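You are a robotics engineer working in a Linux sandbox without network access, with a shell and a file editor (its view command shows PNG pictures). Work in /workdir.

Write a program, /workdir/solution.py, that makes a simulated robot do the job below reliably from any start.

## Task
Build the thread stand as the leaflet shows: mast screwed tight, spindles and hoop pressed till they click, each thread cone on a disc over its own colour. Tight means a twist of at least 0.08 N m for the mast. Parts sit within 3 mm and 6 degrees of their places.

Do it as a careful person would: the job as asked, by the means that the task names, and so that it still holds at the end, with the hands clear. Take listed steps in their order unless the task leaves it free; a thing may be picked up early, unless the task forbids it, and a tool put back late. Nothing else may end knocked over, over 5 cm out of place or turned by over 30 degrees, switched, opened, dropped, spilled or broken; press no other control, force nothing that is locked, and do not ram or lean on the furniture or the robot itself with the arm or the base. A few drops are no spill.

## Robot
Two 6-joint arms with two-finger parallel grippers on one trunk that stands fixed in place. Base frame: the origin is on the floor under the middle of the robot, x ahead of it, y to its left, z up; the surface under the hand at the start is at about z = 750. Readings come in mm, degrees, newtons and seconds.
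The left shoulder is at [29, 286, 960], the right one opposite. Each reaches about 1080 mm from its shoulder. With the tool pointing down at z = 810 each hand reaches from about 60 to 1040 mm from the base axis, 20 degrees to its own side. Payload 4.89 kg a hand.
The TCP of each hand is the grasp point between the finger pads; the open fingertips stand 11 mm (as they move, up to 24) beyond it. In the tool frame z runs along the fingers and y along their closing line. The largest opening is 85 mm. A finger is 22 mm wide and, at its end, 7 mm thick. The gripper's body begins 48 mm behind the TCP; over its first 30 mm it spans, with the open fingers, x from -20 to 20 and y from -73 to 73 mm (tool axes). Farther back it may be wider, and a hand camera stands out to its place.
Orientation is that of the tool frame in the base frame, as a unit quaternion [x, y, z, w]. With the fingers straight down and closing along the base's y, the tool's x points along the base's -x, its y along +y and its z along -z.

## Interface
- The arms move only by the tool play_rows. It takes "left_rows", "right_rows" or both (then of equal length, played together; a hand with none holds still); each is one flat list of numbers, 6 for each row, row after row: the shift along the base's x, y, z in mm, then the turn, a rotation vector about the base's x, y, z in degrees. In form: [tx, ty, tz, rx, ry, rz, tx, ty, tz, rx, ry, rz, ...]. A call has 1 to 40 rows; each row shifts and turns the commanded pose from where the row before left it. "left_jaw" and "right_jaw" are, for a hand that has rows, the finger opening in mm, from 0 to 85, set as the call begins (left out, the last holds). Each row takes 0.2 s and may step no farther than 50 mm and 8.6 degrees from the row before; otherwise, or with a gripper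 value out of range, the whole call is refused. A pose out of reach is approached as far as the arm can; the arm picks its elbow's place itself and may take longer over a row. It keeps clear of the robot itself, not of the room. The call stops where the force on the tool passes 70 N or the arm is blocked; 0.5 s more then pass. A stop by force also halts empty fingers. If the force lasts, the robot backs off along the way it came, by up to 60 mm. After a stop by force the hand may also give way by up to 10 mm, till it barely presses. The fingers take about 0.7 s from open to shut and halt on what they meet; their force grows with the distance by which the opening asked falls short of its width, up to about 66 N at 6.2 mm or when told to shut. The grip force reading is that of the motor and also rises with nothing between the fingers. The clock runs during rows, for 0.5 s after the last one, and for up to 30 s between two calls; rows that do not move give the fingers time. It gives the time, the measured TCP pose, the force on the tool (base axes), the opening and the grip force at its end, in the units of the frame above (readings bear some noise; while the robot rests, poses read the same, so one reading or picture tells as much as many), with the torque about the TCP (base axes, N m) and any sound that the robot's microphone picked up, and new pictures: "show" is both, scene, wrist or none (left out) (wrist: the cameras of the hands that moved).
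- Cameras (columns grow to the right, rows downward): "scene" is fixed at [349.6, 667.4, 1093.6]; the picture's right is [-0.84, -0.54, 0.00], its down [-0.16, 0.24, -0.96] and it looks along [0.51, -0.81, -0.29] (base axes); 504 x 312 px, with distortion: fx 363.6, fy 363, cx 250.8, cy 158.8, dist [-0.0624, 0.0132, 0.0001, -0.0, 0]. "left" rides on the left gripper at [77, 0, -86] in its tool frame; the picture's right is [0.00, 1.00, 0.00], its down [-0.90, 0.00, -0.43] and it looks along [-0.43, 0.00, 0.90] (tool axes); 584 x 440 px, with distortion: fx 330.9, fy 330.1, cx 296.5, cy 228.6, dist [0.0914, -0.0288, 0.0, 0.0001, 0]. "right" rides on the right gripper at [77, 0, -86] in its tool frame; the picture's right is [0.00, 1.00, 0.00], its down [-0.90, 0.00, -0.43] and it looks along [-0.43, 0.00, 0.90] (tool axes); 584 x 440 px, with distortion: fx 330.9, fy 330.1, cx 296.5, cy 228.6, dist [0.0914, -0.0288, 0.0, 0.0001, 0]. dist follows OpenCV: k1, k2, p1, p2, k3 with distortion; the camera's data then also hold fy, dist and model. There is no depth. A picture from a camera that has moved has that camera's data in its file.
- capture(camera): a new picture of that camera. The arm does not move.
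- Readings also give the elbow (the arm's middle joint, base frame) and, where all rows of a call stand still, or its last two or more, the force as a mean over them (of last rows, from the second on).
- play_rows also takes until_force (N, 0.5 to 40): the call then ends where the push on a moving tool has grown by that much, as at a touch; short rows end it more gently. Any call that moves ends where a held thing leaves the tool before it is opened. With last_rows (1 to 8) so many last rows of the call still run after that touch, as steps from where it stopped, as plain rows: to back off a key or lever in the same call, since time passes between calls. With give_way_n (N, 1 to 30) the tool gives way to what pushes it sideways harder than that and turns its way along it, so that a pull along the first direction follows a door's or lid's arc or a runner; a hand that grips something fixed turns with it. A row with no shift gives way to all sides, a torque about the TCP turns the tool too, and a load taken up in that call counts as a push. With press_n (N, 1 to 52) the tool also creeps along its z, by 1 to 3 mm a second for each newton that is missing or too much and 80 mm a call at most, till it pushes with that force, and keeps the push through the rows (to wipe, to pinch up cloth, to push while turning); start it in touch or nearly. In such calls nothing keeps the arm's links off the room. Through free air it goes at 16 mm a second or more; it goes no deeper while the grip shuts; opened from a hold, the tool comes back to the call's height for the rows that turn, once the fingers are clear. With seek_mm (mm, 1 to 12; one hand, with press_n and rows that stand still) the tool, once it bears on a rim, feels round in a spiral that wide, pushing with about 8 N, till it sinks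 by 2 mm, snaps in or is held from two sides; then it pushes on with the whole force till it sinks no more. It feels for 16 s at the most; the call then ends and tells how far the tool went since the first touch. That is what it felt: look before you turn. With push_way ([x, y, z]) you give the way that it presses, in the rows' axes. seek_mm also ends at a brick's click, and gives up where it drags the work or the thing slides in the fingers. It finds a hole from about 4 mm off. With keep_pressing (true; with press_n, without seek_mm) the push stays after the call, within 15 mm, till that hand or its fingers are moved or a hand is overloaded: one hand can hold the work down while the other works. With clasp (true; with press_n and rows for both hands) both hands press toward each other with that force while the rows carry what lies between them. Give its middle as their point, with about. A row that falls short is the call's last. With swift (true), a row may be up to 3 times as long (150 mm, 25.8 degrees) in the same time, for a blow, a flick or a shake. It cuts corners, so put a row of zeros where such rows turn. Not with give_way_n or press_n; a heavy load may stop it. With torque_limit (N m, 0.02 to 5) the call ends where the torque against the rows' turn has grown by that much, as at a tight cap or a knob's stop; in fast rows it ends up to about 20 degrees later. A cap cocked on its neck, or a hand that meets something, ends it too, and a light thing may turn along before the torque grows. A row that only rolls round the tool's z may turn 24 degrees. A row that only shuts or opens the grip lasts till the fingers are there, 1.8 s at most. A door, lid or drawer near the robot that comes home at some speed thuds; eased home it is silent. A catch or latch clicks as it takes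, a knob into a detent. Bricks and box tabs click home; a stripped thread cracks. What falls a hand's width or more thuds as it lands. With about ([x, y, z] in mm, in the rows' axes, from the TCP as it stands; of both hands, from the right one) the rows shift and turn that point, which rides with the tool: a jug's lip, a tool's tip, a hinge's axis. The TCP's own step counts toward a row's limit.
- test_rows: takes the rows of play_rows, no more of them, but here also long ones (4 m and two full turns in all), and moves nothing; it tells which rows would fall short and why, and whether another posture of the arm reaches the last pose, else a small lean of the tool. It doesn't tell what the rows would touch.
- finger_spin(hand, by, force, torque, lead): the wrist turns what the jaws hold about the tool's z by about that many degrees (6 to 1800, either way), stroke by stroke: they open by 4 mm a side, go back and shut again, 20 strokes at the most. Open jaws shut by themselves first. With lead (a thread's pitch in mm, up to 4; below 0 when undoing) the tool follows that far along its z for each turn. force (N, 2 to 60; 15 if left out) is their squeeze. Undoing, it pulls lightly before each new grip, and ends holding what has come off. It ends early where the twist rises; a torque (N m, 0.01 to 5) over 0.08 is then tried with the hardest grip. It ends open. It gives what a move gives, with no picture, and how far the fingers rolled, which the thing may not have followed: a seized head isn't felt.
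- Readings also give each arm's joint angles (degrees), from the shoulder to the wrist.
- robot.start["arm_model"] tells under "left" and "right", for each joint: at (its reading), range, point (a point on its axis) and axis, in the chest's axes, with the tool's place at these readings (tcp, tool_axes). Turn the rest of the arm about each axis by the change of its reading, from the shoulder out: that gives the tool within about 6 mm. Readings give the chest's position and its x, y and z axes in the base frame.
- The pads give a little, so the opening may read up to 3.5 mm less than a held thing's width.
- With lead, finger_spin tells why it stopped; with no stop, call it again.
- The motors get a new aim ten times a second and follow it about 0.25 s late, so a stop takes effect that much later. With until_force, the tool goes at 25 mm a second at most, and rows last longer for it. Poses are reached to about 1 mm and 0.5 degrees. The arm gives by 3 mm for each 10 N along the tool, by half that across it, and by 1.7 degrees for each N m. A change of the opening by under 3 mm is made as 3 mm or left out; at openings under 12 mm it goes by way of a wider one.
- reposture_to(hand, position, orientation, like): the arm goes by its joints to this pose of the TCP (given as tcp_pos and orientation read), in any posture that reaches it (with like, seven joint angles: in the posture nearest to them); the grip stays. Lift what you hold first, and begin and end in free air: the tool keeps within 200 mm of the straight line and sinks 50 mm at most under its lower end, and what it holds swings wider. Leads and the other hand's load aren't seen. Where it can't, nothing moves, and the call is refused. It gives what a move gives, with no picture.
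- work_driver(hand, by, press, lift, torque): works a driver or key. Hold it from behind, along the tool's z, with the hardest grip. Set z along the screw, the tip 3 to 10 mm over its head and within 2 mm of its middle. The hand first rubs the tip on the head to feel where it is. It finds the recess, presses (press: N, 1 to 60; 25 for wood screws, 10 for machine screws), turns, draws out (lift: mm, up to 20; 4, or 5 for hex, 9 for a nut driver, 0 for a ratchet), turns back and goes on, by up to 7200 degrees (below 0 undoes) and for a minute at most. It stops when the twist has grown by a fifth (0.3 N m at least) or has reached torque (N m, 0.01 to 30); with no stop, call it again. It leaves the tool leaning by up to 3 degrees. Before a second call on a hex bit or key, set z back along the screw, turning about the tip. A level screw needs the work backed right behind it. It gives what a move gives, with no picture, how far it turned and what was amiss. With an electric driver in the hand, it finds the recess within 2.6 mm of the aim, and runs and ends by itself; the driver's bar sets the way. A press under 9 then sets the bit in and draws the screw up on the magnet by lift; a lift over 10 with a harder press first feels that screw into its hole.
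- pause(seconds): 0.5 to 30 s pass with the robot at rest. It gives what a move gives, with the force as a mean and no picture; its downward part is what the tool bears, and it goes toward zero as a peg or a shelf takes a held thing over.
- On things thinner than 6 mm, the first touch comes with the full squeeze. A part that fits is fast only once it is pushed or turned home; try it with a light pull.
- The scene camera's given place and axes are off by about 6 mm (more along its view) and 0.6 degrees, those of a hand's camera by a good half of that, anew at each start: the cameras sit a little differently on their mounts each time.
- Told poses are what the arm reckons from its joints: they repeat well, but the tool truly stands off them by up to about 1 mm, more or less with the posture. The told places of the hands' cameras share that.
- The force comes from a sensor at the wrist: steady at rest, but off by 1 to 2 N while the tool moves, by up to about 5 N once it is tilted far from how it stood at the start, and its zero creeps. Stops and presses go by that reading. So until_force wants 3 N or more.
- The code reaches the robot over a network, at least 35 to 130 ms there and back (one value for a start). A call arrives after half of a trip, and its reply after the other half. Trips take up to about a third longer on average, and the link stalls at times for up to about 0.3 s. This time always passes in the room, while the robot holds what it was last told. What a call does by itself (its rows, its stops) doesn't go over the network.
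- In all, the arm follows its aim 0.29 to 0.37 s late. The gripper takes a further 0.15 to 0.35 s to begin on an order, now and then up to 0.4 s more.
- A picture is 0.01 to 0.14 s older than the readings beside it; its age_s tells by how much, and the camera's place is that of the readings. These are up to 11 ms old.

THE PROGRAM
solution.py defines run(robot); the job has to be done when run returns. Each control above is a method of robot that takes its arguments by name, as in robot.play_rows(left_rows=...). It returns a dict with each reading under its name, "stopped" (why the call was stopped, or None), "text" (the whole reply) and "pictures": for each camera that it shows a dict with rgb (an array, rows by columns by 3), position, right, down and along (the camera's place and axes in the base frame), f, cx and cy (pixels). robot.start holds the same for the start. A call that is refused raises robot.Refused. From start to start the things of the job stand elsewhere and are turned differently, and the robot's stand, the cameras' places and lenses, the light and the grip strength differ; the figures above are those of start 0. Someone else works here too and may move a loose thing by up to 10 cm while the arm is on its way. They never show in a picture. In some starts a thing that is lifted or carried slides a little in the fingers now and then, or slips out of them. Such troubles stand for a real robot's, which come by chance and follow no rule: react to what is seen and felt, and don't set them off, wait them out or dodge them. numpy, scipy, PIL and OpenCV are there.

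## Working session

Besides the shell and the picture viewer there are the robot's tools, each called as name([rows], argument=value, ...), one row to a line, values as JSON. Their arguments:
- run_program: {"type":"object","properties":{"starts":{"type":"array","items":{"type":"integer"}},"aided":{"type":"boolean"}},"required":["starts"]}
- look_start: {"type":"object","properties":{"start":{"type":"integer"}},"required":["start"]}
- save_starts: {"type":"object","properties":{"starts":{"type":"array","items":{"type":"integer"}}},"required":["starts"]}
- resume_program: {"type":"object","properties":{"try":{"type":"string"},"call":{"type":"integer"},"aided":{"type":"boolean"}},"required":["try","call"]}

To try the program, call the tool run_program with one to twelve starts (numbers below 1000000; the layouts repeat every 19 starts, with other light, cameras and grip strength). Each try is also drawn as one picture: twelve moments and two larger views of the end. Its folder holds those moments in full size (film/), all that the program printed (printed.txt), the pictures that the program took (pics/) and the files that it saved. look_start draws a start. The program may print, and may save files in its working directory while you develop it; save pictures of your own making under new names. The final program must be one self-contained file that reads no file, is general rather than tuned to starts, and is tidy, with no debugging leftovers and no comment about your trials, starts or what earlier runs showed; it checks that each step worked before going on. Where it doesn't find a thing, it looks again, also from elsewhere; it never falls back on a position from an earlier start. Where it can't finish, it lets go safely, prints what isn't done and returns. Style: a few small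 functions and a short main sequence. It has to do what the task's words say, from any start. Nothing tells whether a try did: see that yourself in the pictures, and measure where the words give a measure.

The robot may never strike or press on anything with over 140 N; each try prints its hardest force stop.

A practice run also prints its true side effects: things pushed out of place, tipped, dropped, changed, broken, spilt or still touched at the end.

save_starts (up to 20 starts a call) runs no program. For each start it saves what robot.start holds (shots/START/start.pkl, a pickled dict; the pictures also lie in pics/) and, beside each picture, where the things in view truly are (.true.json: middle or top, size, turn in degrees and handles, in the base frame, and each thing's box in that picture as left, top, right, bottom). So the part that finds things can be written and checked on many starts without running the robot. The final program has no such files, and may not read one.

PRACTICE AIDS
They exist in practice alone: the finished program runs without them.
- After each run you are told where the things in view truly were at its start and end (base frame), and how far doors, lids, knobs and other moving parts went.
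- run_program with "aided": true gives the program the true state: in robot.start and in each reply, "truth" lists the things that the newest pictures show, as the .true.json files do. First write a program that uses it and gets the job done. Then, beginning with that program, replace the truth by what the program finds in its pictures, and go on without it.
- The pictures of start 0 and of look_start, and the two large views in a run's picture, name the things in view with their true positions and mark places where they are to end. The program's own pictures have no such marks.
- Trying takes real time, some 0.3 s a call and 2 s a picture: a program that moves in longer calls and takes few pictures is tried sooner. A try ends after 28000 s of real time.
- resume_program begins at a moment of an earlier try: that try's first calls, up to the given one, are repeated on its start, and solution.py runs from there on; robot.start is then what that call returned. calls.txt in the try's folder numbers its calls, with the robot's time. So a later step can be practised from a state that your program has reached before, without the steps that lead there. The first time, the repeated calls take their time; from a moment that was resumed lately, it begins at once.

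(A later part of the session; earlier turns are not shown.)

run_program(starts=[190,191,192,193,194,195,196,197,198,199], aided=true)

```text
start 190: the program ran to its end; ended at 1334 s after 486 calls; force stops 1, the hardest at 70 N; side effects: none; picture: runs/038_start190/film.png
truly, at the start (base frame, mm): thread stand base middle [826.0, -34.0, 768.0], turned -79.0 degrees; cone disc middle [650.0, 268.0, 763.0], turned -90.0 degrees; purple thread cone middle [877.0, 200.0, 792.0], turned -90.0 degrees; cone disc middle [650.0, 200.0, 763.0], turned -90.0 degrees; yellow thread cone middle [805.0, 268.0, 792.0], turned -90.0 degrees; cone disc middle [635.0, 126.0, 763.0], turned 176.0 degrees; green thread cone middle [877.0, 132.0, 792.0], turned -90.0 degrees; cone disc middle [712.0, 277.0, 763.0], turned -155.0 degrees; cream thread cone middle [805.0, 132.0, 792.0], turned -90.0 degrees; cone disc middle [722.0, 200.0, 763.0], turned -90.0 degrees; red thread cone middle [860.0, 283.0, 792.0], turned 86.0 degrees; cone disc middle [722.0, 132.0, 763.0], turned -90.0 degrees; blue thread cone middle [805.0, 200.0, 792.0], turned -90.0 degrees; spindle middle [765.0, -200.0, 813.0], turned -90.0 degrees; spindle middle [765.0, -250.0, 813.0], turned -90.0 degrees; spindle middle [765.0, -300.0, 813.0], turned -90.0 degrees
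truly, at the end (base frame, mm): thread stand base middle [727.0, -30.0, 768.0], turned -80.0 degrees; cone disc middle [715.0, 33.0, 786.0], turned -173.0 degrees; purple thread cone middle [668.0, -8.0, 826.0], turned -109.0 degrees; cone disc middle [667.0, -8.0, 786.0], turned -151.0 degrees; yellow thread cone middle [680.0, -71.0, 826.0], turned -120.0 degrees; cone disc middle [679.0, -72.0, 786.0], turned -146.0 degrees; green thread cone middle [740.0, -92.0, 826.0], turned -170.0 degrees; cone disc middle [776.0, 12.0, 786.0], turned 21.0 degrees; cream thread cone middle [788.0, -52.0, 825.0], turned -99.0 degrees; cone disc middle [788.0, -52.0, 786.0], turned -54.0 degrees; red thread cone middle [778.0, 12.0, 826.0], turned -144.0 degrees; cone disc middle [738.0, -93.0, 786.0], turned 60.0 degrees; blue thread cone middle [717.0, 34.0, 826.0], turned -165.0 degrees; spindle middle [716.0, 33.0, 817.0], turned -170.0 degrees; spindle middle [667.0, -8.0, 817.0], turned -111.0 degrees; spindle middle [679.0, -72.0, 817.0], turned -100.0 degrees
t923 Trouble: the disc is not where it was.
t1193 Trouble: the cone slipped out of the fingers.
t1325 The stand is built.

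start 191: the program ran to its end; ended at 1293 s after 492 calls; force stops 0; side effects: none; picture: runs/038_start191/film.png
truly, at the start (base frame, mm): thread stand base middle [718.0, 33.0, 768.0], turned -91.0 degrees; cone disc middle [547.0, 325.0, 763.0], turned -90.0 degrees; purple thread cone middle [756.0, 258.0, 792.0], turned 3.0 degrees; cone disc middle [546.0, 257.0, 763.0], turned -90.0 degrees; yellow thread cone middle [689.0, 343.0, 792.0], turned -72.0 degrees; cone disc middle [546.0, 189.0, 763.0], turned -90.0 degrees; green thread cone middle [773.0, 188.0, 792.0], turned -90.0 degrees; cone disc middle [619.0, 325.0, 763.0], turned -90.0 degrees; cream thread cone middle [701.0, 189.0, 792.0], turned -90.0 degrees; cone disc middle [618.0, 257.0, 763.0], turned -90.0 degrees; red thread cone middle [774.0, 324.0, 792.0], turned -90.0 degrees; cone disc middle [618.0, 189.0, 763.0], turned -90.0 degrees; blue thread cone middle [682.0, 277.0, 792.0], turned -113.0 degrees; spindle middle [661.0, -150.0, 813.0], turned -90.0 degrees; spindle middle [661.0, -200.0, 813.0], turned -90.0 degrees; spindle middle [661.0, -250.0, 813.0], turned -90.0 degrees
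truly, at the end (base frame, mm): thread stand base middle [718.0, 33.0, 768.0], turned -91.0 degrees; cone disc middle [718.0, 97.0, 786.0], turned 101.0 degrees; purple thread cone middle [663.0, 67.0, 826.0], turned -27.0 degrees; cone disc middle [773.0, 64.0, 786.0], turned -138.0 degrees; yellow thread cone middle [661.0, 1.0, 826.0], turned -143.0 degrees; cone disc middle [773.0, 1.0, 786.0], turned -138.0 degrees; green thread cone middle [717.0, -32.0, 825.0], turned -12.0 degrees; cone disc middle [662.0, 65.0, 786.0], turned -137.0 degrees; cream thread cone middle [772.0, 0.0, 825.0], turned -61.0 degrees; cone disc middle [662.0, 2.0, 786.0], turned 16.0 degrees; red thread cone middle [774.0, 64.0, 825.0], turned -1.0 degrees; cone disc middle [717.0, -30.0, 786.0], turned -33.0 degrees; blue thread cone middle [719.0, 97.0, 825.0], turned -55.0 degrees; spindle middle [663.0, 66.0, 817.0], turned -33.0 degrees; spindle middle [662.0, 2.0, 817.0], turned -60.0 degrees; spindle middle [717.0, -31.0, 817.0], turned -130.0 degrees
t741 Trouble: the disc is not where it was.
t784 Trouble: the disc slipped out of the fingers.
t814 Trouble: the hand met something on its way to the disc.
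t856 Trouble: the disc slipped out of the fingers.
t1283 The stand is built.

start 192: the program ran to its end; ended at 2005 s after 659 calls; force stops 0; side effects: none; picture: runs/038_start192/film.png
truly, at the start (base frame, mm): thread stand base middle [719.0, -100.0, 768.0], turned 3.0 degrees; cone disc middle [550.0, 218.0, 763.0], turned -90.0 degrees; purple thread cone middle [777.0, 150.0, 792.0], turned -90.0 degrees; cone disc middle [550.0, 150.0, 763.0], turned -90.0 degrees; yellow thread cone middle [705.0, 218.0, 792.0], turned -90.0 degrees; cone disc middle [555.0, 68.0, 763.0], turned 12.0 degrees; green thread cone middle [825.0, 3.0, 768.0], turned 9.0 degrees; cone disc middle [622.0, 218.0, 763.0], turned -90.0 degrees; cream thread cone middle [705.0, 82.0, 792.0], turned -90.0 degrees; cone disc middle [622.0, 150.0, 763.0], turned -90.0 degrees; red thread cone middle [777.0, 218.0, 792.0], turned -90.0 degrees; cone disc middle [622.0, 82.0, 763.0], turned -90.0 degrees; blue thread cone middle [699.0, 141.0, 792.0], turned 92.0 degrees; spindle middle [665.0, -250.0, 813.0], turned -90.0 degrees; spindle middle [665.0, -300.0, 813.0], turned -90.0 degrees; spindle middle [665.0, -350.0, 813.0], turned -90.0 degrees
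truly, at the end (base frame, mm): thread stand base middle [671.0, -97.0, 768.0], turned -1.0 degrees; cone disc middle [735.0, -98.0, 816.0], turned -131.0 degrees; purple thread cone middle [777.0, 150.0, 792.0], turned -90.0 degrees; cone disc middle [735.0, -98.0, 796.0], turned 111.0 degrees; yellow thread cone middle [705.0, 218.0, 792.0], turned -90.0 degrees; cone disc middle [639.0, -151.0, 786.0], turned 71.0 degrees; green thread cone middle [825.0, 3.0, 768.0], turned 9.0 degrees; cone disc middle [735.0, -97.0, 806.0], turned 160.0 degrees; cream thread cone middle [705.0, 82.0, 792.0], turned -90.0 degrees; cone disc middle [736.0, -98.0, 786.0], turned 170.0 degrees; red thread cone middle [777.0, 218.0, 792.0], turned -90.0 degrees; cone disc middle [702.0, -153.0, 786.0], turned 13.0 degrees; blue thread cone middle [699.0, 141.0, 792.0], turned 92.0 degrees; spindle middle [640.0, -41.0, 818.0], turned -50.0 degrees; spindle middle [607.0, -96.0, 817.0], turned 179.0 degrees; spindle middle [639.0, -151.0, 817.0], turned -81.0 degrees
t787 Trouble: the disc is not on its seat.
t1083 Trouble: the disc is not on its seat.
t1377 Trouble: the disc is not on its seat.
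t1682 Trouble: the disc had to be shifted.
t1995 Trouble: the disc is not on its seat.
t1995 Not mounted: disc, disc, disc, disc, cone, cone, cone, cone, cone, cone, hoop.

start 193: the program ran to its end; ended at 1859 s after 611 calls; force stops 0; side effects: stand mast on the floor; picture: runs/038_start193/film.png
truly, at the start (base frame, mm): thread stand base middle [814.0, -95.0, 768.0], turned -92.0 degrees; cone disc middle [650.0, 218.0, 763.0], turned -90.0 degrees; purple thread cone middle [877.0, 150.0, 792.0], turned -90.0 degrees; cone disc middle [633.0, 153.0, 763.0], turned -110.0 degrees; yellow thread cone middle [800.0, 249.0, 792.0], turned -14.0 degrees; cone disc middle [650.0, 82.0, 763.0], turned -90.0 degrees; green thread cone middle [877.0, 82.0, 792.0], turned -90.0 degrees; cone disc middle [722.0, 218.0, 763.0], turned -90.0 degrees; cream thread cone middle [805.0, 82.0, 792.0], turned -90.0 degrees; cone disc middle [722.0, 150.0, 763.0], turned -90.0 degrees; red thread cone middle [877.0, 218.0, 792.0], turned -90.0 degrees; cone disc middle [740.0, 88.0, 763.0], turned 64.0 degrees; blue thread cone middle [818.0, 189.0, 792.0], turned -5.0 degrees; spindle middle [765.0, -250.0, 813.0], turned -90.0 degrees; spindle middle [765.0, -300.0, 813.0], turned -90.0 degrees; spindle middle [765.0, -350.0, 813.0], turned -90.0 degrees
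truly, at the end (base frame, mm): thread stand base middle [676.0, -89.0, 768.0], turned -93.0 degrees; cone disc middle [650.0, 218.0, 763.0], turned -90.0 degrees; purple thread cone middle [877.0, 150.0, 792.0], turned -90.0 degrees; cone disc middle [633.0, 153.0, 763.0], turned -110.0 degrees; yellow thread cone middle [800.0, 249.0, 792.0], turned -14.0 degrees; cone disc middle [650.0, 82.0, 763.0], turned -90.0 degrees; green thread cone middle [877.0, 82.0, 792.0], turned -90.0 degrees; cone disc middle [722.0, 218.0, 763.0], turned -90.0 degrees; cream thread cone middle [805.0, 82.0, 792.0], turned -90.0 degrees; cone disc middle [722.0, 150.0, 763.0], turned -90.0 degrees; red thread cone middle [877.0, 218.0, 792.0], turned -90.0 degrees; cone disc middle [740.0, 88.0, 763.0], turned 64.0 degrees; blue thread cone middle [818.0, 189.0, 792.0], turned -5.0 degrees; spindle middle [765.0, -250.0, 813.0], turned -90.0 degrees; spindle middle [765.0, -300.0, 813.0], turned -90.0 degrees; spindle middle [765.0, -350.0, 813.0], turned -90.0 degrees
t219 Trouble: the mast slipped out of the fingers.
t348 Trouble: the mast slipped out of the fingers.
t373 Trouble: the mast is not on its seat.
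t800 Trouble: there is no mast to be had.
/workdir/dev/stand.py:680: RuntimeWarning: invalid value encountered in arcsin
  across = level(np.degrees(np.arctan2(y, x) + self.sign * np.arcsin(127 / np.hypot(x, y))) + 90)
t1152 Trouble: there is no mast to be had.
t1450 Trouble: there is no mast to be had.
t1849 Trouble: there is no mast to be had.
t1849 Not mounted: mast, spindle, spindle, spindle, spindle, spindle, spindle, disc, disc, disc, disc, disc, disc, cone, cone, cone, cone, cone, cone, hoop.

start 194: the program ran to its end; ended at 1404 s after 548 calls; force stops 0; side effects: none; picture: runs/038_start194/film.png
truly, at the start (base frame, mm): thread stand base middle [753.0, 63.0, 768.0], turned 170.0 degrees; cone disc middle [605.0, 411.0, 760.0], turned -95.0 degrees; purple thread cone middle [827.0, 300.0, 792.0], turned -90.0 degrees; cone disc middle [600.0, 300.0, 763.0], turned -90.0 degrees; yellow thread cone middle [760.0, 381.0, 792.0], turned -160.0 degrees; cone disc middle [600.0, 232.0, 763.0], turned -90.0 degrees; green thread cone middle [827.0, 232.0, 792.0], turned -90.0 degrees; cone disc middle [672.0, 368.0, 763.0], turned -90.0 degrees; cream thread cone middle [755.0, 232.0, 792.0], turned -90.0 degrees; cone disc middle [672.0, 300.0, 763.0], turned -90.0 degrees; red thread cone middle [827.0, 368.0, 792.0], turned -90.0 degrees; cone disc middle [668.0, 219.0, 763.0], turned 13.0 degrees; blue thread cone middle [766.0, 297.0, 792.0], turned 24.0 degrees; spindle middle [715.0, -100.0, 813.0], turned -90.0 degrees; spindle middle [715.0, -150.0, 813.0], turned -90.0 degrees; spindle middle [715.0, -200.0, 813.0], turned -90.0 degrees
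truly, at the end (base frame, mm): thread stand base middle [700.0, 62.0, 768.0], turned 170.0 degrees; cone disc middle [679.0, 123.0, 786.0], turned 131.0 degrees; purple thread cone middle [742.0, 111.0, 826.0], turned 104.0 degrees; cone disc middle [637.0, 74.0, 786.0], turned -112.0 degrees; yellow thread cone middle [679.0, 122.0, 825.0], turned 61.0 degrees; cone disc middle [659.0, 13.0, 786.0], turned -84.0 degrees; green thread cone middle [637.0, 75.0, 826.0], turned -110.0 degrees; cone disc middle [742.0, 111.0, 786.0], turned 92.0 degrees; cream thread cone middle [659.0, 14.0, 826.0], turned -60.0 degrees; cone disc middle [764.0, 51.0, 786.0], turned 5.0 degrees; red thread cone middle [722.0, 2.0, 826.0], turned -21.0 degrees; cone disc middle [722.0, 3.0, 786.0], turned 121.0 degrees; blue thread cone middle [764.0, 50.0, 825.0], turned 41.0 degrees; spindle middle [679.0, 123.0, 817.0], turned -70.0 degrees; spindle middle [637.0, 74.0, 817.0], turned -10.0 degrees; spindle middle [659.0, 14.0, 817.0], turned -123.0 degrees
t695 Trouble: the disc has slid in the fingers.
t812 Trouble: the disc slipped out of the fingers.
t947 Trouble: the disc slipped out of the fingers.
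t987 Trouble: the disc slipped out of the fingers.
t1190 Trouble: the cone slipped out of the fingers.
t1301 Trouble: the hoop slipped out of the fingers.
t1395 The stand is built.

start 195: the program ran to its end; ended at 1207 s after 460 calls; force stops 0; side effects: none; picture: runs/038_start195/film.png
truly, at the start (base frame, mm): thread stand base middle [725.0, -41.0, 768.0], turned -4.0 degrees; cone disc middle [628.0, 311.0, 760.0], turned -24.0 degrees; purple thread cone middle [877.0, 200.0, 792.0], turned -90.0 degrees; cone disc middle [650.0, 200.0, 763.0], turned -90.0 degrees; yellow thread cone middle [788.0, 290.0, 792.0], turned 162.0 degrees; cone disc middle [650.0, 132.0, 763.0], turned -90.0 degrees; green thread cone middle [877.0, 132.0, 792.0], turned -90.0 degrees; cone disc middle [722.0, 268.0, 763.0], turned -90.0 degrees; cream thread cone middle [805.0, 132.0, 792.0], turned -90.0 degrees; cone disc middle [722.0, 200.0, 763.0], turned -90.0 degrees; red thread cone middle [877.0, 268.0, 792.0], turned -90.0 degrees; cone disc middle [722.0, 132.0, 763.0], turned -90.0 degrees; blue thread cone middle [805.0, 200.0, 792.0], turned -90.0 degrees; spindle middle [765.0, -200.0, 813.0], turned -90.0 degrees; spindle middle [765.0, -250.0, 813.0], turned -90.0 degrees; spindle middle [765.0, -300.0, 813.0], turned -90.0 degrees
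truly, at the end (base frame, mm): thread stand base middle [725.0, -41.0, 768.0], turned -4.0 degrees; cone disc middle [697.0, 17.0, 786.0], turned -153.0 degrees; purple thread cone middle [690.0, -94.0, 825.0], turned -34.0 degrees; cone disc middle [662.0, -36.0, 786.0], turned -93.0 degrees; yellow thread cone middle [753.0, -98.0, 825.0], turned -152.0 degrees; cone disc middle [690.0, -94.0, 786.0], turned -78.0 degrees; green thread cone middle [789.0, -45.0, 826.0], turned 146.0 degrees; cone disc middle [761.0, 12.0, 786.0], turned 90.0 degrees; cream thread cone middle [762.0, 12.0, 826.0], turned -154.0 degrees; cone disc middle [790.0, -45.0, 786.0], turned 0.0 degrees; red thread cone middle [697.0, 17.0, 825.0], turned 170.0 degrees; cone disc middle [754.0, -98.0, 786.0], turned -137.0 degrees; blue thread cone middle [662.0, -36.0, 825.0], turned -94.0 degrees; spindle middle [697.0, 16.0, 817.0], turned -54.0 degrees; spindle middle [662.0, -37.0, 817.0], turned -12.0 degrees; spindle middle [690.0, -94.0, 817.0], turned -164.0 degrees
t1198 The stand is built.

start 196: the program ran to its end; ended at 3012 s after 1043 calls; force stops 1, the hardest at 70 N; side effects: spindle2 on the floor; picture: runs/038_start196/film.png
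truly, at the start (base frame, mm): thread stand base middle [827.0, 61.0, 768.0], turned -86.0 degrees; cone disc middle [650.0, 368.0, 763.0], turned -90.0 degrees; purple thread cone middle [877.0, 300.0, 792.0], turned -90.0 degrees; cone disc middle [650.0, 300.0, 763.0], turned -90.0 degrees; yellow thread cone middle [788.0, 365.0, 792.0], turned -116.0 degrees; cone disc middle [650.0, 232.0, 763.0], turned -90.0 degrees; green thread cone middle [877.0, 232.0, 792.0], turned -90.0 degrees; cone disc middle [722.0, 368.0, 763.0], turned -90.0 degrees; cream thread cone middle [805.0, 232.0, 792.0], turned -90.0 degrees; cone disc middle [722.0, 300.0, 763.0], turned -90.0 degrees; red thread cone middle [877.0, 368.0, 792.0], turned -90.0 degrees; cone disc middle [722.0, 232.0, 763.0], turned -90.0 degrees; blue thread cone middle [800.0, 288.0, 792.0], turned -96.0 degrees; spindle middle [764.0, -101.0, 813.0], turned -89.0 degrees; spindle middle [765.0, -151.0, 813.0], turned -89.0 degrees; spindle middle [766.0, -201.0, 813.0], turned -89.0 degrees
truly, at the end (base frame, mm): thread stand base middle [707.0, 55.0, 768.0], turned -87.0 degrees; cone disc middle [650.0, 368.0, 763.0], turned -90.0 degrees; purple thread cone middle [877.0, 300.0, 792.0], turned -90.0 degrees; cone disc middle [650.0, 300.0, 763.0], turned -90.0 degrees; yellow thread cone middle [788.0, 365.0, 792.0], turned -116.0 degrees; cone disc middle [650.0, 232.0, 763.0], turned -90.0 degrees; green thread cone middle [877.0, 232.0, 792.0], turned -90.0 degrees; cone disc middle [722.0, 368.0, 763.0], turned -90.0 degrees; cream thread cone middle [805.0, 232.0, 792.0], turned -90.0 degrees; cone disc middle [722.0, 300.0, 763.0], turned -90.0 degrees; red thread cone middle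 [877.0, 368.0, 792.0], turned -90.0 degrees; cone disc middle [722.0, 232.0, 763.0], turned -90.0 degrees; blue thread cone middle [800.0, 288.0, 792.0], turned -96.0 degrees; spindle middle [703.0, 119.0, 817.0], turned 180.0 degrees; spindle middle [650.0, 84.0, 817.0], turned -116.0 degrees; spindle middle [484.0, 146.0, 7.0], turned -53.0 degrees
t426 Trouble: the spindle has slid in the fingers.
t607 Trouble: the spindle slipped out of the fingers.
t629 Trouble: the spindle is not on its seat.
t744 Trouble: the spindle had to be shifted.
t867 Trouble: the spindle had to be shifted.
t992 Trouble: the spindle had to be shifted.
t1110 Trouble: the spindle had to be shifted.
t1231 Trouble: the spindle had to be shifted.
t1349 Trouble: the spindle had to be shifted.
t2083 Trouble: there is no spindle to be had.
t2746 Trouble: there is no spindle to be had.
^^^^
  File "/workdir/dev/harness.py", line 31, in play_rows
    return play(**kw)
  File "/workdir/dev/harness.py", line 40, in call
    if r['clock']>CONF.get('limit',3000): raise RuntimeError('cut off')
                                          ^^^^^^^^^^^^^^^^^^^^^^^^^^^^^
RuntimeError: cut off

start 197: the program ran to its end; ended at 1240 s after 473 calls; force stops 0; side effects: none; picture: runs/038_start197/film.png
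truly, at the start (base frame, mm): thread stand base middle [787.0, 30.0, 768.0], turned -92.0 degrees; cone disc middle [600.0, 318.0, 763.0], turned -90.0 degrees; purple thread cone middle [815.0, 251.0, 792.0], turned -157.0 degrees; cone disc middle [600.0, 250.0, 763.0], turned -90.0 degrees; yellow thread cone middle [747.0, 374.0, 790.0], turned 69.0 degrees; cone disc middle [600.0, 182.0, 763.0], turned -90.0 degrees; green thread cone middle [827.0, 182.0, 792.0], turned -90.0 degrees; cone disc middle [672.0, 318.0, 763.0], turned -90.0 degrees; cream thread cone middle [755.0, 182.0, 792.0], turned -90.0 degrees; cone disc middle [672.0, 250.0, 763.0], turned -90.0 degrees; red thread cone middle [827.0, 318.0, 792.0], turned -90.0 degrees; cone disc middle [672.0, 182.0, 763.0], turned -90.0 degrees; blue thread cone middle [755.0, 250.0, 792.0], turned -90.0 degrees; spindle middle [715.0, -150.0, 813.0], turned -90.0 degrees; spindle middle [715.0, -200.0, 813.0], turned -90.0 degrees; spindle middle [715.0, -250.0, 813.0], turned -90.0 degrees
truly, at the end (base frame, mm): thread stand base middle [726.0, 29.0, 768.0], turned -87.0 degrees; cone disc middle [723.0, 93.0, 786.0], turned -175.0 degrees; purple thread cone middle [670.0, 59.0, 825.0], turned 157.0 degrees; cone disc middle [669.0, 58.0, 786.0], turned -122.0 degrees; yellow thread cone middle [673.0, -6.0, 826.0], turned -163.0 degrees; cone disc middle [672.0, -6.0, 786.0], turned -13.0 degrees; green thread cone middle [730.0, -36.0, 826.0], turned -16.0 degrees; cone disc middle [780.0, 64.0, 786.0], turned 136.0 degrees; cream thread cone middle [784.0, -1.0, 826.0], turned -117.0 degrees; cone disc middle [783.0, -1.0, 786.0], turned -41.0 degrees; red thread cone middle [779.0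, 63.0, 825.0], turned -97.0 degrees; cone disc middle [730.0, -35.0, 786.0], turned -39.0 degrees; blue thread cone middle [724.0, 93.0, 826.0], turned -47.0 degrees; spindle middle [723.0, 93.0, 817.0], turned -87.0 degrees; spindle middle [669.0, 58.0, 817.0], turned -27.0 degrees; spindle middle [673.0, -6.0, 817.0], turned -17.0 degrees
t812 Trouble: the disc is not where it was.
t1231 The stand is built.

start 198: the program ran to its end; ended at 1264 s after 497 calls; force stops 0; side effects: none; picture: runs/038_start198/film.png
truly, at the start (base frame, mm): thread stand base middle [647.0, -36.0, 768.0], turned -100.0 degrees; cone disc middle [550.0, 268.0, 763.0], turned -90.0 degrees; purple thread cone middle [796.0, 225.0, 792.0], turned -91.0 degrees; cone disc middle [550.0, 200.0, 763.0], turned -90.0 degrees; yellow thread cone middle [705.0, 268.0, 792.0], turned -90.0 degrees; cone disc middle [538.0, 138.0, 763.0], turned 171.0 degrees; green thread cone middle [808.0, 106.0, 792.0], turned -70.0 degrees; cone disc middle [613.0, 298.0, 763.0], turned 27.0 degrees; cream thread cone middle [705.0, 132.0, 792.0], turned -90.0 degrees; cone disc middle [622.0, 200.0, 763.0], turned -90.0 degrees; red thread cone middle [803.0, 296.0, 792.0], turned 135.0 degrees; cone disc middle [622.0, 132.0, 763.0], turned -90.0 degrees; blue thread cone middle [705.0, 200.0, 792.0], turned -90.0 degrees; spindle middle [665.0, -200.0, 813.0], turned -90.0 degrees; spindle middle [665.0, -250.0, 813.0], turned -90.0 degrees; spindle middle [665.0, -300.0, 813.0], turned -90.0 degrees
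truly, at the end (base frame, mm): thread stand base middle [647.0, -36.0, 768.0], turned -100.0 degrees; cone disc middle [598.0, 6.0, 786.0], turned 154.0 degrees; purple thread cone middle [597.0, 6.0, 826.0], turned -130.0 degrees; cone disc middle [707.0, -14.0, 786.0], turned -174.0 degrees; yellow thread cone middle [586.0, -58.0, 825.0], turned -139.0 degrees; cone disc middle [696.0, -77.0, 786.0], turned -90.0 degrees; green thread cone middle [637.0, -100.0, 826.0], turned 105.0 degrees; cone disc middle [658.0, 28.0, 786.0], turned -138.0 degrees; cream thread cone middle [696.0, -76.0, 826.0], turned -109.0 degrees; cone disc middle [587.0, -57.0, 786.0], turned -68.0 degrees; red thread cone middle [707.0, -14.0, 825.0], turned -93.0 degrees; cone disc middle [636.0, -99.0, 786.0], turned -52.0 degrees; blue thread cone middle [659.0, 27.0, 825.0], turned -129.0 degrees; spindle middle [658.0, 27.0, 817.0], turned -90.0 degrees; spindle middle [707.0, -14.0, 817.0], turned -70.0 degrees; spindle middle [696.0, -77.0, 817.0], turned -90.0 degrees
t894 Trouble: the cone is not where it was.
t1255 The stand is built.

start 199: the program ran to its end; ended at 1167 s after 424 calls; force stops 0; side effects: none; picture: runs/038_start199/film.png
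truly, at the start (base frame, mm): thread stand base middle [866.0, 20.0, 768.0], turned -91.0 degrees; cone disc middle [700.0, 318.0, 763.0], turned -90.0 degrees; purple thread cone middle [927.0, 250.0, 792.0], turned -90.0 degrees; cone disc middle [700.0, 250.0, 763.0], turned -90.0 degrees; yellow thread cone middle [855.0, 318.0, 792.0], turned -90.0 degrees; cone disc middle [700.0, 182.0, 763.0], turned -90.0 degrees; green thread cone middle [942.0, 184.0, 792.0], turned -99.0 degrees; cone disc middle [772.0, 318.0, 763.0], turned -90.0 degrees; cream thread cone middle [855.0, 182.0, 792.0], turned -90.0 degrees; cone disc middle [772.0, 250.0, 763.0], turned -90.0 degrees; red thread cone middle [919.0, 349.0, 792.0], turned 5.0 degrees; cone disc middle [772.0, 182.0, 763.0], turned -90.0 degrees; blue thread cone middle [836.0, 249.0, 792.0], turned -159.0 degrees; spindle middle [815.0, -150.0, 813.0], turned -90.0 degrees; spindle middle [815.0, -200.0, 813.0], turned -90.0 degrees; spindle middle [815.0, -250.0, 813.0], turned -90.0 degrees
truly, at the end (base frame, mm): thread stand base middle [736.0, 12.0, 768.0], turned -86.0 degrees; cone disc middle [732.0, 76.0, 786.0], turned 94.0 degrees; purple thread cone middle [678.0, 40.0, 826.0], turned -105.0 degrees; cone disc middle [678.0, 40.0, 786.0], turned -162.0 degrees; yellow thread cone middle [682.0, -23.0, 825.0], turned -127.0 degrees; cone disc middle [682.0, -24.0, 786.0], turned -100.0 degrees; green thread cone middle [739.0, -51.0, 826.0], turned 24.0 degrees; cone disc middle [789.0, 48.0, 786.0], turned 85.0 degrees; cream thread cone middle [793.0, -16.0, 826.0], turned -76.0 degrees; cone disc middle [794.0, -16.0, 786.0], turned -14.0 degrees; red thread cone middle [790.0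, 48.0, 826.0], turned 128.0 degrees; cone disc middle [739.0, -52.0, 786.0], turned -45.0 degrees; blue thread cone middle [732.0, 76.0, 826.0], turned 114.0 degrees; spindle middle [732.0, 76.0, 817.0], turned -86.0 degrees; spindle middle [683.0, -23.0, 817.0], turned -96.0 degrees; spindle middle [789.0, 48.0, 817.0], turned -56.0 degrees
t1157 The stand is built.
```

```bash
cd /workdir; dev/keep 038; cat dev/v; ls runs/038_start192 | head -5; dev/v 038_start192 'PRINT|is_on|is_seen|EMPTY|hover|lower|plan|fit_load' | sed -n '1,200p' | grep -n "" | sed -n '38,100p' | cut -c1-220
```

```text
3.9G	/workdir/keep
#!/usr/bin/env python3
# v RUN|path pattern [nth] [before] [after] [width]: log context
import sys,re,glob,os
f=sys.argv[1]; f=f if os.path.exists(f) else sorted(glob.glob('/workdir/runs/'+f+'/log.txt'))[-1]
L=open(f).read().split('\n'); a=[int(x) for x in sys.argv[3:]]+[0,7,0,170][len(sys.argv)-3:]
k=[i for i,l in enumerate(L) if re.search(sys.argv[2],l)][a[0]]
for l in L[max(k-a[1],0):k+1+a[2]]:
    l=re.sub(r' +',' ',l).replace(' play ',' ').replace('the force on the tool changed by as much as was asked','touch').replace('until_force','uf').replace(' (left hand)','').replace(' (right hand)','')
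    l=re.sub(r'; the commanded pose is now the measured one','',l); l=re.sub(r' Mz \S+','',l).replace('[ ','[').replace('stopped in row','row')
    if l.endswith('picture'): print(l.split()[0],end=' '); continue
    print(l[:a[3]])
c003.json
c005.json
c007.json
c009.json
c011.json
```

```bash
cd /workdir; dev/v 038_start192 'PRINT' 0 42 14 190
```

```text
 #252 t736 l uf=5 rows=18 [636.1 -154.7 827.0] h56 l8 F [-0.5 -0.5 -0.1] w 40.3 34.0 
lower True 
 #253 t738 l rows=6 jaw=58.0 [636.1 -154.7 827.0] h56 l8 F [-0.6 -0.2 0.2] w 57.7 0.0 
 #254 t740 l rows=6 [630.4 -162.4 896.1] h56 l8 F [0.1 0.3 -0.8] w 57.7 0.1 
#255 is_seen True disc[638.1 -151.3 780.9] l0 h-1 err[-0.9 -0.2 -0.1] m0.37 [0.61, 0.31]
EMPTY disc 1 true 0.37 -0.01 -0.03 -0.13 -0.03
is_on True 
plan disc[621.5 149.6 758.0] l0 h-0 err[-0.5 -0.4 0.0] -> left held [0.0 0.0 23.2] t0 
 #256 t747 l rows=24 jaw=58.0 [621.6 149.1 850.9] h45 l0 F [-0.1 -0.2 -0.1] w 57.7 0.1 
#257 recheck disc[621.6 149.6 758.0] l0 h-0 err[-0.4 -0.4 0.0] d[0.1 -0.0] m0.80 
 #258 t752 l uf=5 rows=20 [621.2 149.8 781.9] h45 l0 F [-0.4 -0.5 0.1] w 57.7 0.0 
#259 recheck disc[621.5 149.5 758.0] l0 h-0 err[-0.5 -0.5 0.0] d[-0.1 -0.1] m0.60 
 #260 t755 l rows=6 jaw=32.0 [621.2 149.8 782.0] h45 l0 F [-0.7 -0.3 0.3] w 40.3 33.1 
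 #261 t757 l uf=12 rows=6 [621.3 149.7 796.1] h45 l0 F [-0.2 0.2 -0.7] w 40.3 33.4 
 #262 t759 l rows=7 [621.5 149.7 825.8] h45 l0 F [0.2 -0.6 -1.0] w 40.3 33.5 
#263 fit_load n1 gain 0.00 d[-0.0 0.5 -0.5] sw0.0 [0.83, 0.52] disc[621.2 150.1 802.4] l0 h0 err[-0.8 -0.9 0.4] 
 #264 t765 l rows=27 [735.1 -98.4 912.3] h-56 l0 F [0.3 0.0 0.2] w 40.3 33.2 
#265 fit_load n1 gain 0.00 d[0.0 0.5 1.0] sw0.0 [0.59, 0.51] disc[735.4 -98.2 887.4] l0 h-101 err[-0.6 -1.2 -0.6] 
check_base True base[670.7 -97.5 750.0] l0 h-1 err[-0.3 -0.5 0.0] m0.58 
hover rest [734.6 -98.3 832.9] (0.5s)
 #266 t768 l rows=6 [734.8 -98.3 897.4] h-56 l0 F [-0.2 -0.2 0.0] w 40.3 33.5 
 #267 t772 l uf=5 rows=18 [735.0 -98.3 827.4] h-56 l0 F [0.6 -0.3 0.5] w 40.3 33.0 
lower True 
 #268 t774 l rows=6 jaw=58.0 [735.0 -98.3 827.4] h-56 l0 F [0.4 -0.4 0.8] w 57.7 0.1 
 #269 t776 l rows=6 [734.5 -97.9 897.2] h-56 l0 F [0.0 0.3 -1.3] w 57.7 0.0 
#270 is_seen False disc[734.7 -97.9 780.9] l1 h-1 err[-1.3 -0.9 -0.1] m0.28 [0.47, 0.22]
EMPTY disc 1 true 0.28 0.08 0.09 0.05
 #271 t780 l rows=13 jaw=85.0 [583.4 -10.5 1021.0] h-45 l9 F [1.0 -0.2 -0.7] w 85.3 0.0 
#272  #273 t784 l rows=14 jaw=85.0 [615.4 -98.4 1065.4] h0 l7 F [-0.2 0.1 0.4] w 85.3 0.0 
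#274  #275 t787 l rows=14 jaw=85.0 [584.2 -183.8 1021.4] h45 l9 F [0.2 0.0 0.7] w 85.3 0.0 
#276 is_seen False disc[735.5 -97.9 780.8] l0 h-1 err[-0.5 -0.8 -0.2] m0.29 [0.42, 0.26]
EMPTY disc 3 true 0.29 -0.00 0.08 0.07
is_on False (0.7s)
PRINT Trouble: the disc is not on its seat.
 #277 t789 l rows=6 jaw=85.0 [584.2 -183.8 1021.4] h45 l9 F [0.0 0.0 0.7] w 85.3 0.0 
 #278 t791 l rows=6 [576.5 -191.5 1090.1] h45 l9 F [0.3 0.0 -0.5] w 85.3 0.1 
 #279 t797 l rows=25 [420.3 419.6 1169.5] h-0 l0 F [0.5 -0.3 0.0] w 85.3 0.0 
 #280 t802 r rows=18 jaw=85.0 [545.2 -97.6 1056.1] h0 l2 F [0.3 0.2 1.1] w 85.3 0.1 
#281 check_base True base[671.0 -98.7 750.0] l0 h-1 err[-0.0 -1.7 0.0] m0.53 
 #282 t805 r rows=13 jaw=85.0 [520.3 -105.6 1020.6] h-45 l9 F [-0.2 0.1 0.6] w 85.3 0.1 
#283  #284 t809 r rows=14 jaw=85.0 [550.5 -190.9 1066.0] h-0 l7 F [0.1 -0.5 0.5] w 85.3 0.0 
#285  #286 t813 r rows=14 jaw=85.0 [520.1 -278.2 1020.2] h45 l10 F [-0.5 1.0 0.4] w 85.3 0.1 
#287 find_parts disc missing 1 at [576.5 -191.5] round 0 (7.7s)
 #288 t824 r rows=15 jaw=85.0 [514.9 -10.9 1020.8] h-45 l9 F [0.8 0.4 0.8] w 85.3 0.1 
```

```bash
cd /workdir; cat tmp/g.py | head -20; dev/py tmp/g.py 038_start192 2 270 274; grep -h EMPTY runs/038*/log.txt | awk '{print $2,$3,$5}' | sort | awk '{k=$1" "$2; a[k]=a[k]" "$3} END{for(k in a) print k":"a[k]}'; grep -h EMPTY runs/03[0-8]*/log.txt | awk '{for(i=6;i<=NF;i++) if ($i>0.17) print $2,$3,$i}' | sort | awk '{k=$1" "$2; a[k]=a[k]" "$3} END{for(k in a) print "empty", k":"a[k]}'
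```

```text
import sys; sys.path.insert(0,'/workdir/dev')
from tv import *
run=sys.argv[1]; c=int(sys.argv[2]); save(tile([draw(cap(run,int(n)),sc=1) for n in sys.argv[3:]],c))
disc 1: 0.14 0.19 0.21 0.28 0.29 0.37 0.40 0.40 0.44 0.45 0.45 0.45 0.46 0.46 0.47 0.48 0.48 0.48 0.48 0.50 0.50 0.51 0.52 0.52 0.53 0.53 0.53 0.53 0.54 0.55 0.56 0.58 0.58 0.59 0.60 0.60 0.61 0.61 0.61 0.61 0.61 0.61 0.62 0.63 0.64 0.67 0.69 0.77
disc 3: 0.13 0.14 0.18 0.29 0.41
cone 1: 0.53 0.57 0.62 0.63 0.66 0.66 0.66 0.67 0.69 0.69 0.69 0.70 0.70 0.71 0.71 0.71 0.71 0.71 0.72 0.72 0.72 0.73 0.73 0.73 0.73 0.74 0.74 0.75 0.75 0.75 0.75 0.76 0.76 0.77 0.77 0.78 0.78 0.78 0.78 0.78 0.79 0.79
empty disc 1: 0.18 0.18 0.19 0.19 0.19 0.21 0.22 0.27 0.28 0.30
empty cone 1: 0.18 0.18 0.18 0.18 0.19 0.20 0.20 0.20 0.20 0.21 0.21 0.21 0.21 0.22 0.22 0.23 0.23 0.24 0.26 0.26 0.27 0.29 0.30 0.30 0.31 0.31 0.32 0.33 0.41
```

View /workdir/tmp/a.png

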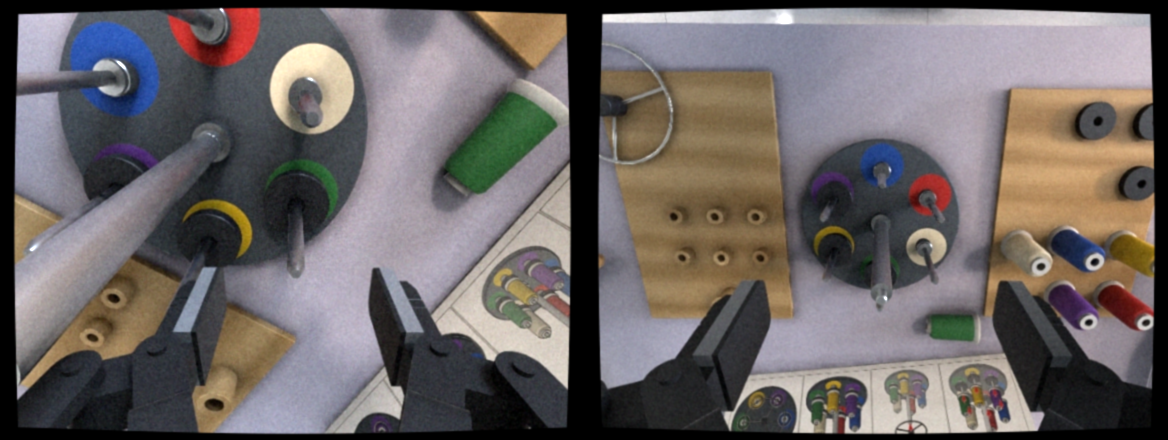

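```bash
cd /workdir; dev/v 038_start193 'PRINT' 0 16 2 200; echo ......; dev/v 038_start193 'PRINT' 1 34 14 200
```

```text
 #73 t198 r rows=18 jaw=85.0 [676.8 -90.3 899.9] h-120 l0 F [-0.7 -0.2 0.1] w 85.2 0.0 
#74 calibrate base[676.2 -90.2 750.0] l0 h26 err[0.2 -1.2 0.0] [3.69, -0.08, -0.99, 0.27, -0.05, -0.53] m0.90 m0.89 m0.88 m0.87 m0.89 m0.89 (0.6s)
plan mast[886.1 -302.1 758.0] l0 h0 -> right held [0.0 0.0 138.4] t0 
 #75 t205 r rows=23 jaw=31.6 [884.8 -302.4 965.7] h-6 l0 F [-0.7 0.2 0.1] w 31.7 0.1 
#76 recheck mast[886.0 -301.5 758.0] l0 h0 d[-0.1 0.6] m0.62 
 #77 t210 r uf=5 rows=20 [886.8 -301.7 897.6] h-5 l0 F [-0.6 0.4 1.0] w 31.7 0.0 
#78 recheck mast[885.7 -301.3 758.0] l0 h0 d[-0.3 0.2] m0.67 
 #79 t212 r rows=6 jaw=0.0 [886.8 -301.6 897.7] h-5 l0 F [-0.5 0.8 1.1] w 16.1 48.0 
 #80 t214 r uf=12 rows=6 [886.3 -301.7 911.9] h-5 l0 F [-0.6 0.3 -1.0] w 16.1 47.8 
 #81 t217 r rows=9 [886.4 -301.9 997.7] h-5 l0 F [-0.5 0.4 -0.8] w 16.1 47.5 
#82 fit_load n1 gain 0.00 d[0.6 -0.5 -0.0] sw0.3 [0.24, 0.4, -0.33] mast[884.7 -302.3 858.1] l0 h-0 (0.6s)
 #83 t219 r rows=19 [807.2 -154.6 998.1] h-2 l1 F [-0.5 0.1 0.5] w 0.0 38.8 ['heard: thud', 'row 6: the held thing left the tool']
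PRINT Trouble: the mast slipped out of the fingers.
 #84 t222 r rows=6 jaw=16.0 [807.2 -154.4 998.0] h-2 l0 F [-0.4 -0.2 0.2] w 16.1 0.0 
 #85 t224 r rows=6 [806.8 -154.2 1067.5] h-2 l0 F [-0.7 0.5 0.1] w 16.1 0.1 
......
 #110 t286 r rows=6 jaw=0.0 [847.2 -120.8 776.6] h87 l0 F [-0.3 0.1 0.3] w 16.1 47.8 
 #111 t288 r uf=12 rows=6 [846.9 -121.1 790.5] h87 l0 F [-0.6 0.4 -1.3] w 16.1 48.2 
 #112 t291 r rows=9 [846.8 -121.2 877.0] h87 l0 F [-0.1 0.5 -0.8] w 16.1 47.6 
 #113 t295 r rows=17 [615.3 -19.4 1025.8] h89 l45 F [-1.6 0.1 -1.7] w 16.1 48.2 
 #114 t299 l rows=17 jaw=55.6 [615.8 112.2 1130.9] h-0 l45 F [-0.4 1.1 1.6] w 55.2 0.0 
 #115 t305 l uf=5 rows=27 [615.5 34.8 1053.7] h-0 l45 F [0.3 1.0 1.2] w 55.2 0.1 
 #116 t308 l rows=6 jaw=0.0 [615.5 34.7 1053.7] h-0 l45 F [0.0 0.7 1.4] w 16.1 48.3 
 #117 t310 r rows=6 jaw=31.6 [615.5 -19.3 1025.5] h89 l45 F [-2.0 0.5 -1.0] w 31.7 0.0 
 #118 t313 r rows=8 [610.6 -97.0 1104.2] h89 l45 F [-2.1 0.6 -1.7] w 31.7 0.2 
 #119 t318 r rows=23 [419.9 -420.0 1170.1] h0 l0 F [-0.4 0.5 0.5] w 31.7 0.0 
 #120 t320 l rows=8 [616.0 34.6 1154.0] h-0 l45 F [0.3 1.0 -0.3] w 16.1 47.7 
#121  #122 t322 l rows=6 [615.9 34.7 1183.2] h-0 l45 F [0.2 0.9 0.0] w 16.1 47.8 
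#123  #124 t324 l rows=6 [615.4 35.2 1213.8] h-0 l45 F [0.5 1.2 0.2] w 15.6 47.7 
#125 fit_load n3 gain 0.00 d[-1.1 0.5 -0.5] sw-0.5 [0.56, 0.49, 0.56] mast[616.0 -62.5 1116.4] l45 h0 (1.8s)
 #126 t331 l rows=19 [676.5 -91.6 944.8] h-4 l1 F [0.5 1.4 1.2] w 15.6 47.4 
#127 fit_load n1 gain 0.09 d[11.2 0.5 -6.4] sw5.2 [0.25, 0.25, 0.12] mast[665.8 -88.5 813.4] l5 h-4 (0.6s)
check_base True base[675.3 -89.6 750.0] l0 h27 err[-0.7 -0.6 0.0] m0.71 
hover rest [675.4 -90.1 923.9] (0.8s)
 #128 t334 l rows=6 [676.1 -90.3 944.8] h-3 l0 F [-1.1 2.4 27.2] w 15.6 47.7 
 #129 t335 l uf=5 rows=11 [676.2 -90.3 943.8] h-3 l0 F [0.1 0.4 -0.2] w 15.6 47.2 ["row 3: touch; the commanded pose now lies on the row's line, as far along as the tool got"]
lower False 
 #130 t336 l uf=12 rows=3 [675.4 -89.8 943.7] h-3 l1 F [0.5 0.0 -0.2] w 15.6 47.8 
 #131 t339 l rows=12 [723.7 -36.2 1116.6] h-0 l0 F [0.0 0.1 -0.8] w 15.6 48.2 
#132  #133 t341 l rows=7 [707.8 -24.0 1145.9] h0 l0 F [0.0 0.4 -1.7] w 15.6 47.6 
#134  #135 t343 l rows=6 [694.6 -16.0 1176.3] h0 l0 F [0.2 0.8 -1.1] w 15.6 47.5 
#136 fit_load n3 gain 0.10 d[10.0 -0.0 -0.3] sw4.5 [0.59, 0.13, 0.36] mast[685.7 -15.8 1038.7] l4 h0 (1.9s)
 #137 t348 l rows=14 [673.4 -90.5 950.7] h-4 l4 F [0.5 0.3 -0.1] w 0.0 27.1 ['heard: thud', 'row 12: the held thing left the tool']
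PRINT Trouble: the mast slipped out of the fingers.
 #138 t351 l rows=6 jaw=16.0 [673.4 -90.5 950.8] h-4 l4 F [0.3 0.5 0.3] w 16.1 0.0 ['heard: thud, thud']
 #139 t352 l rows=6 [668.3 -90.5 1020.6] h-4 l4 F [0.2 0.3 -0.9] w 16.1 0.0 
 #140 t358 l rows=26 [419.2 418.9 1170.1] h0 l0 F [0.6 -0.3 0.3] w 16.1 0.0 
 #141 t363 r rows=19 jaw=85.0 [549.8 -90.3 1054.8] h-0 l2 F [-0.2 0.2 0.2] w 85.2 0.0 
#142 check_base True base[676.0 -90.9 750.0] l0 h26 err[0.0 -1.9 0.0] m0.86 
 #143 t366 r rows=10 jaw=31.6 [676.3 -90.8 1016.2] h-0 l0 F [-0.2 0.4 0.7] w 31.7 0.0 
 #144 t370 r uf=5 rows=18 [676.3 -90.5 946.5] h0 l0 F [-0.5 0.7 0.3] w 31.7 0.0 
 #145 t373 r rows=6 jaw=7.6 [676.3 -90.5 946.5] h0 l0 F [-0.2 0.4 0.6] w 7.7 0.1 
PRINT Trouble: the mast is not on its seat.
 #146 t375 r rows=6 jaw=23.7 [676.3 -90.5 946.5] h0 l0 F [-0.2 0.3 0.5] w 23.5 0.1 
 #147 t377 r rows=6 [676.4 -90.6 1016.0] h0 l0 F [-0.1 0.6 -0.4] w 23.5 0.0 
 #148 t380 r rows=10 jaw=85.0 [550.1 -90.7 1055.8] h0 l2 F [-0.5 -0.1 0.3] w 85.2 0.0 
#149 
```

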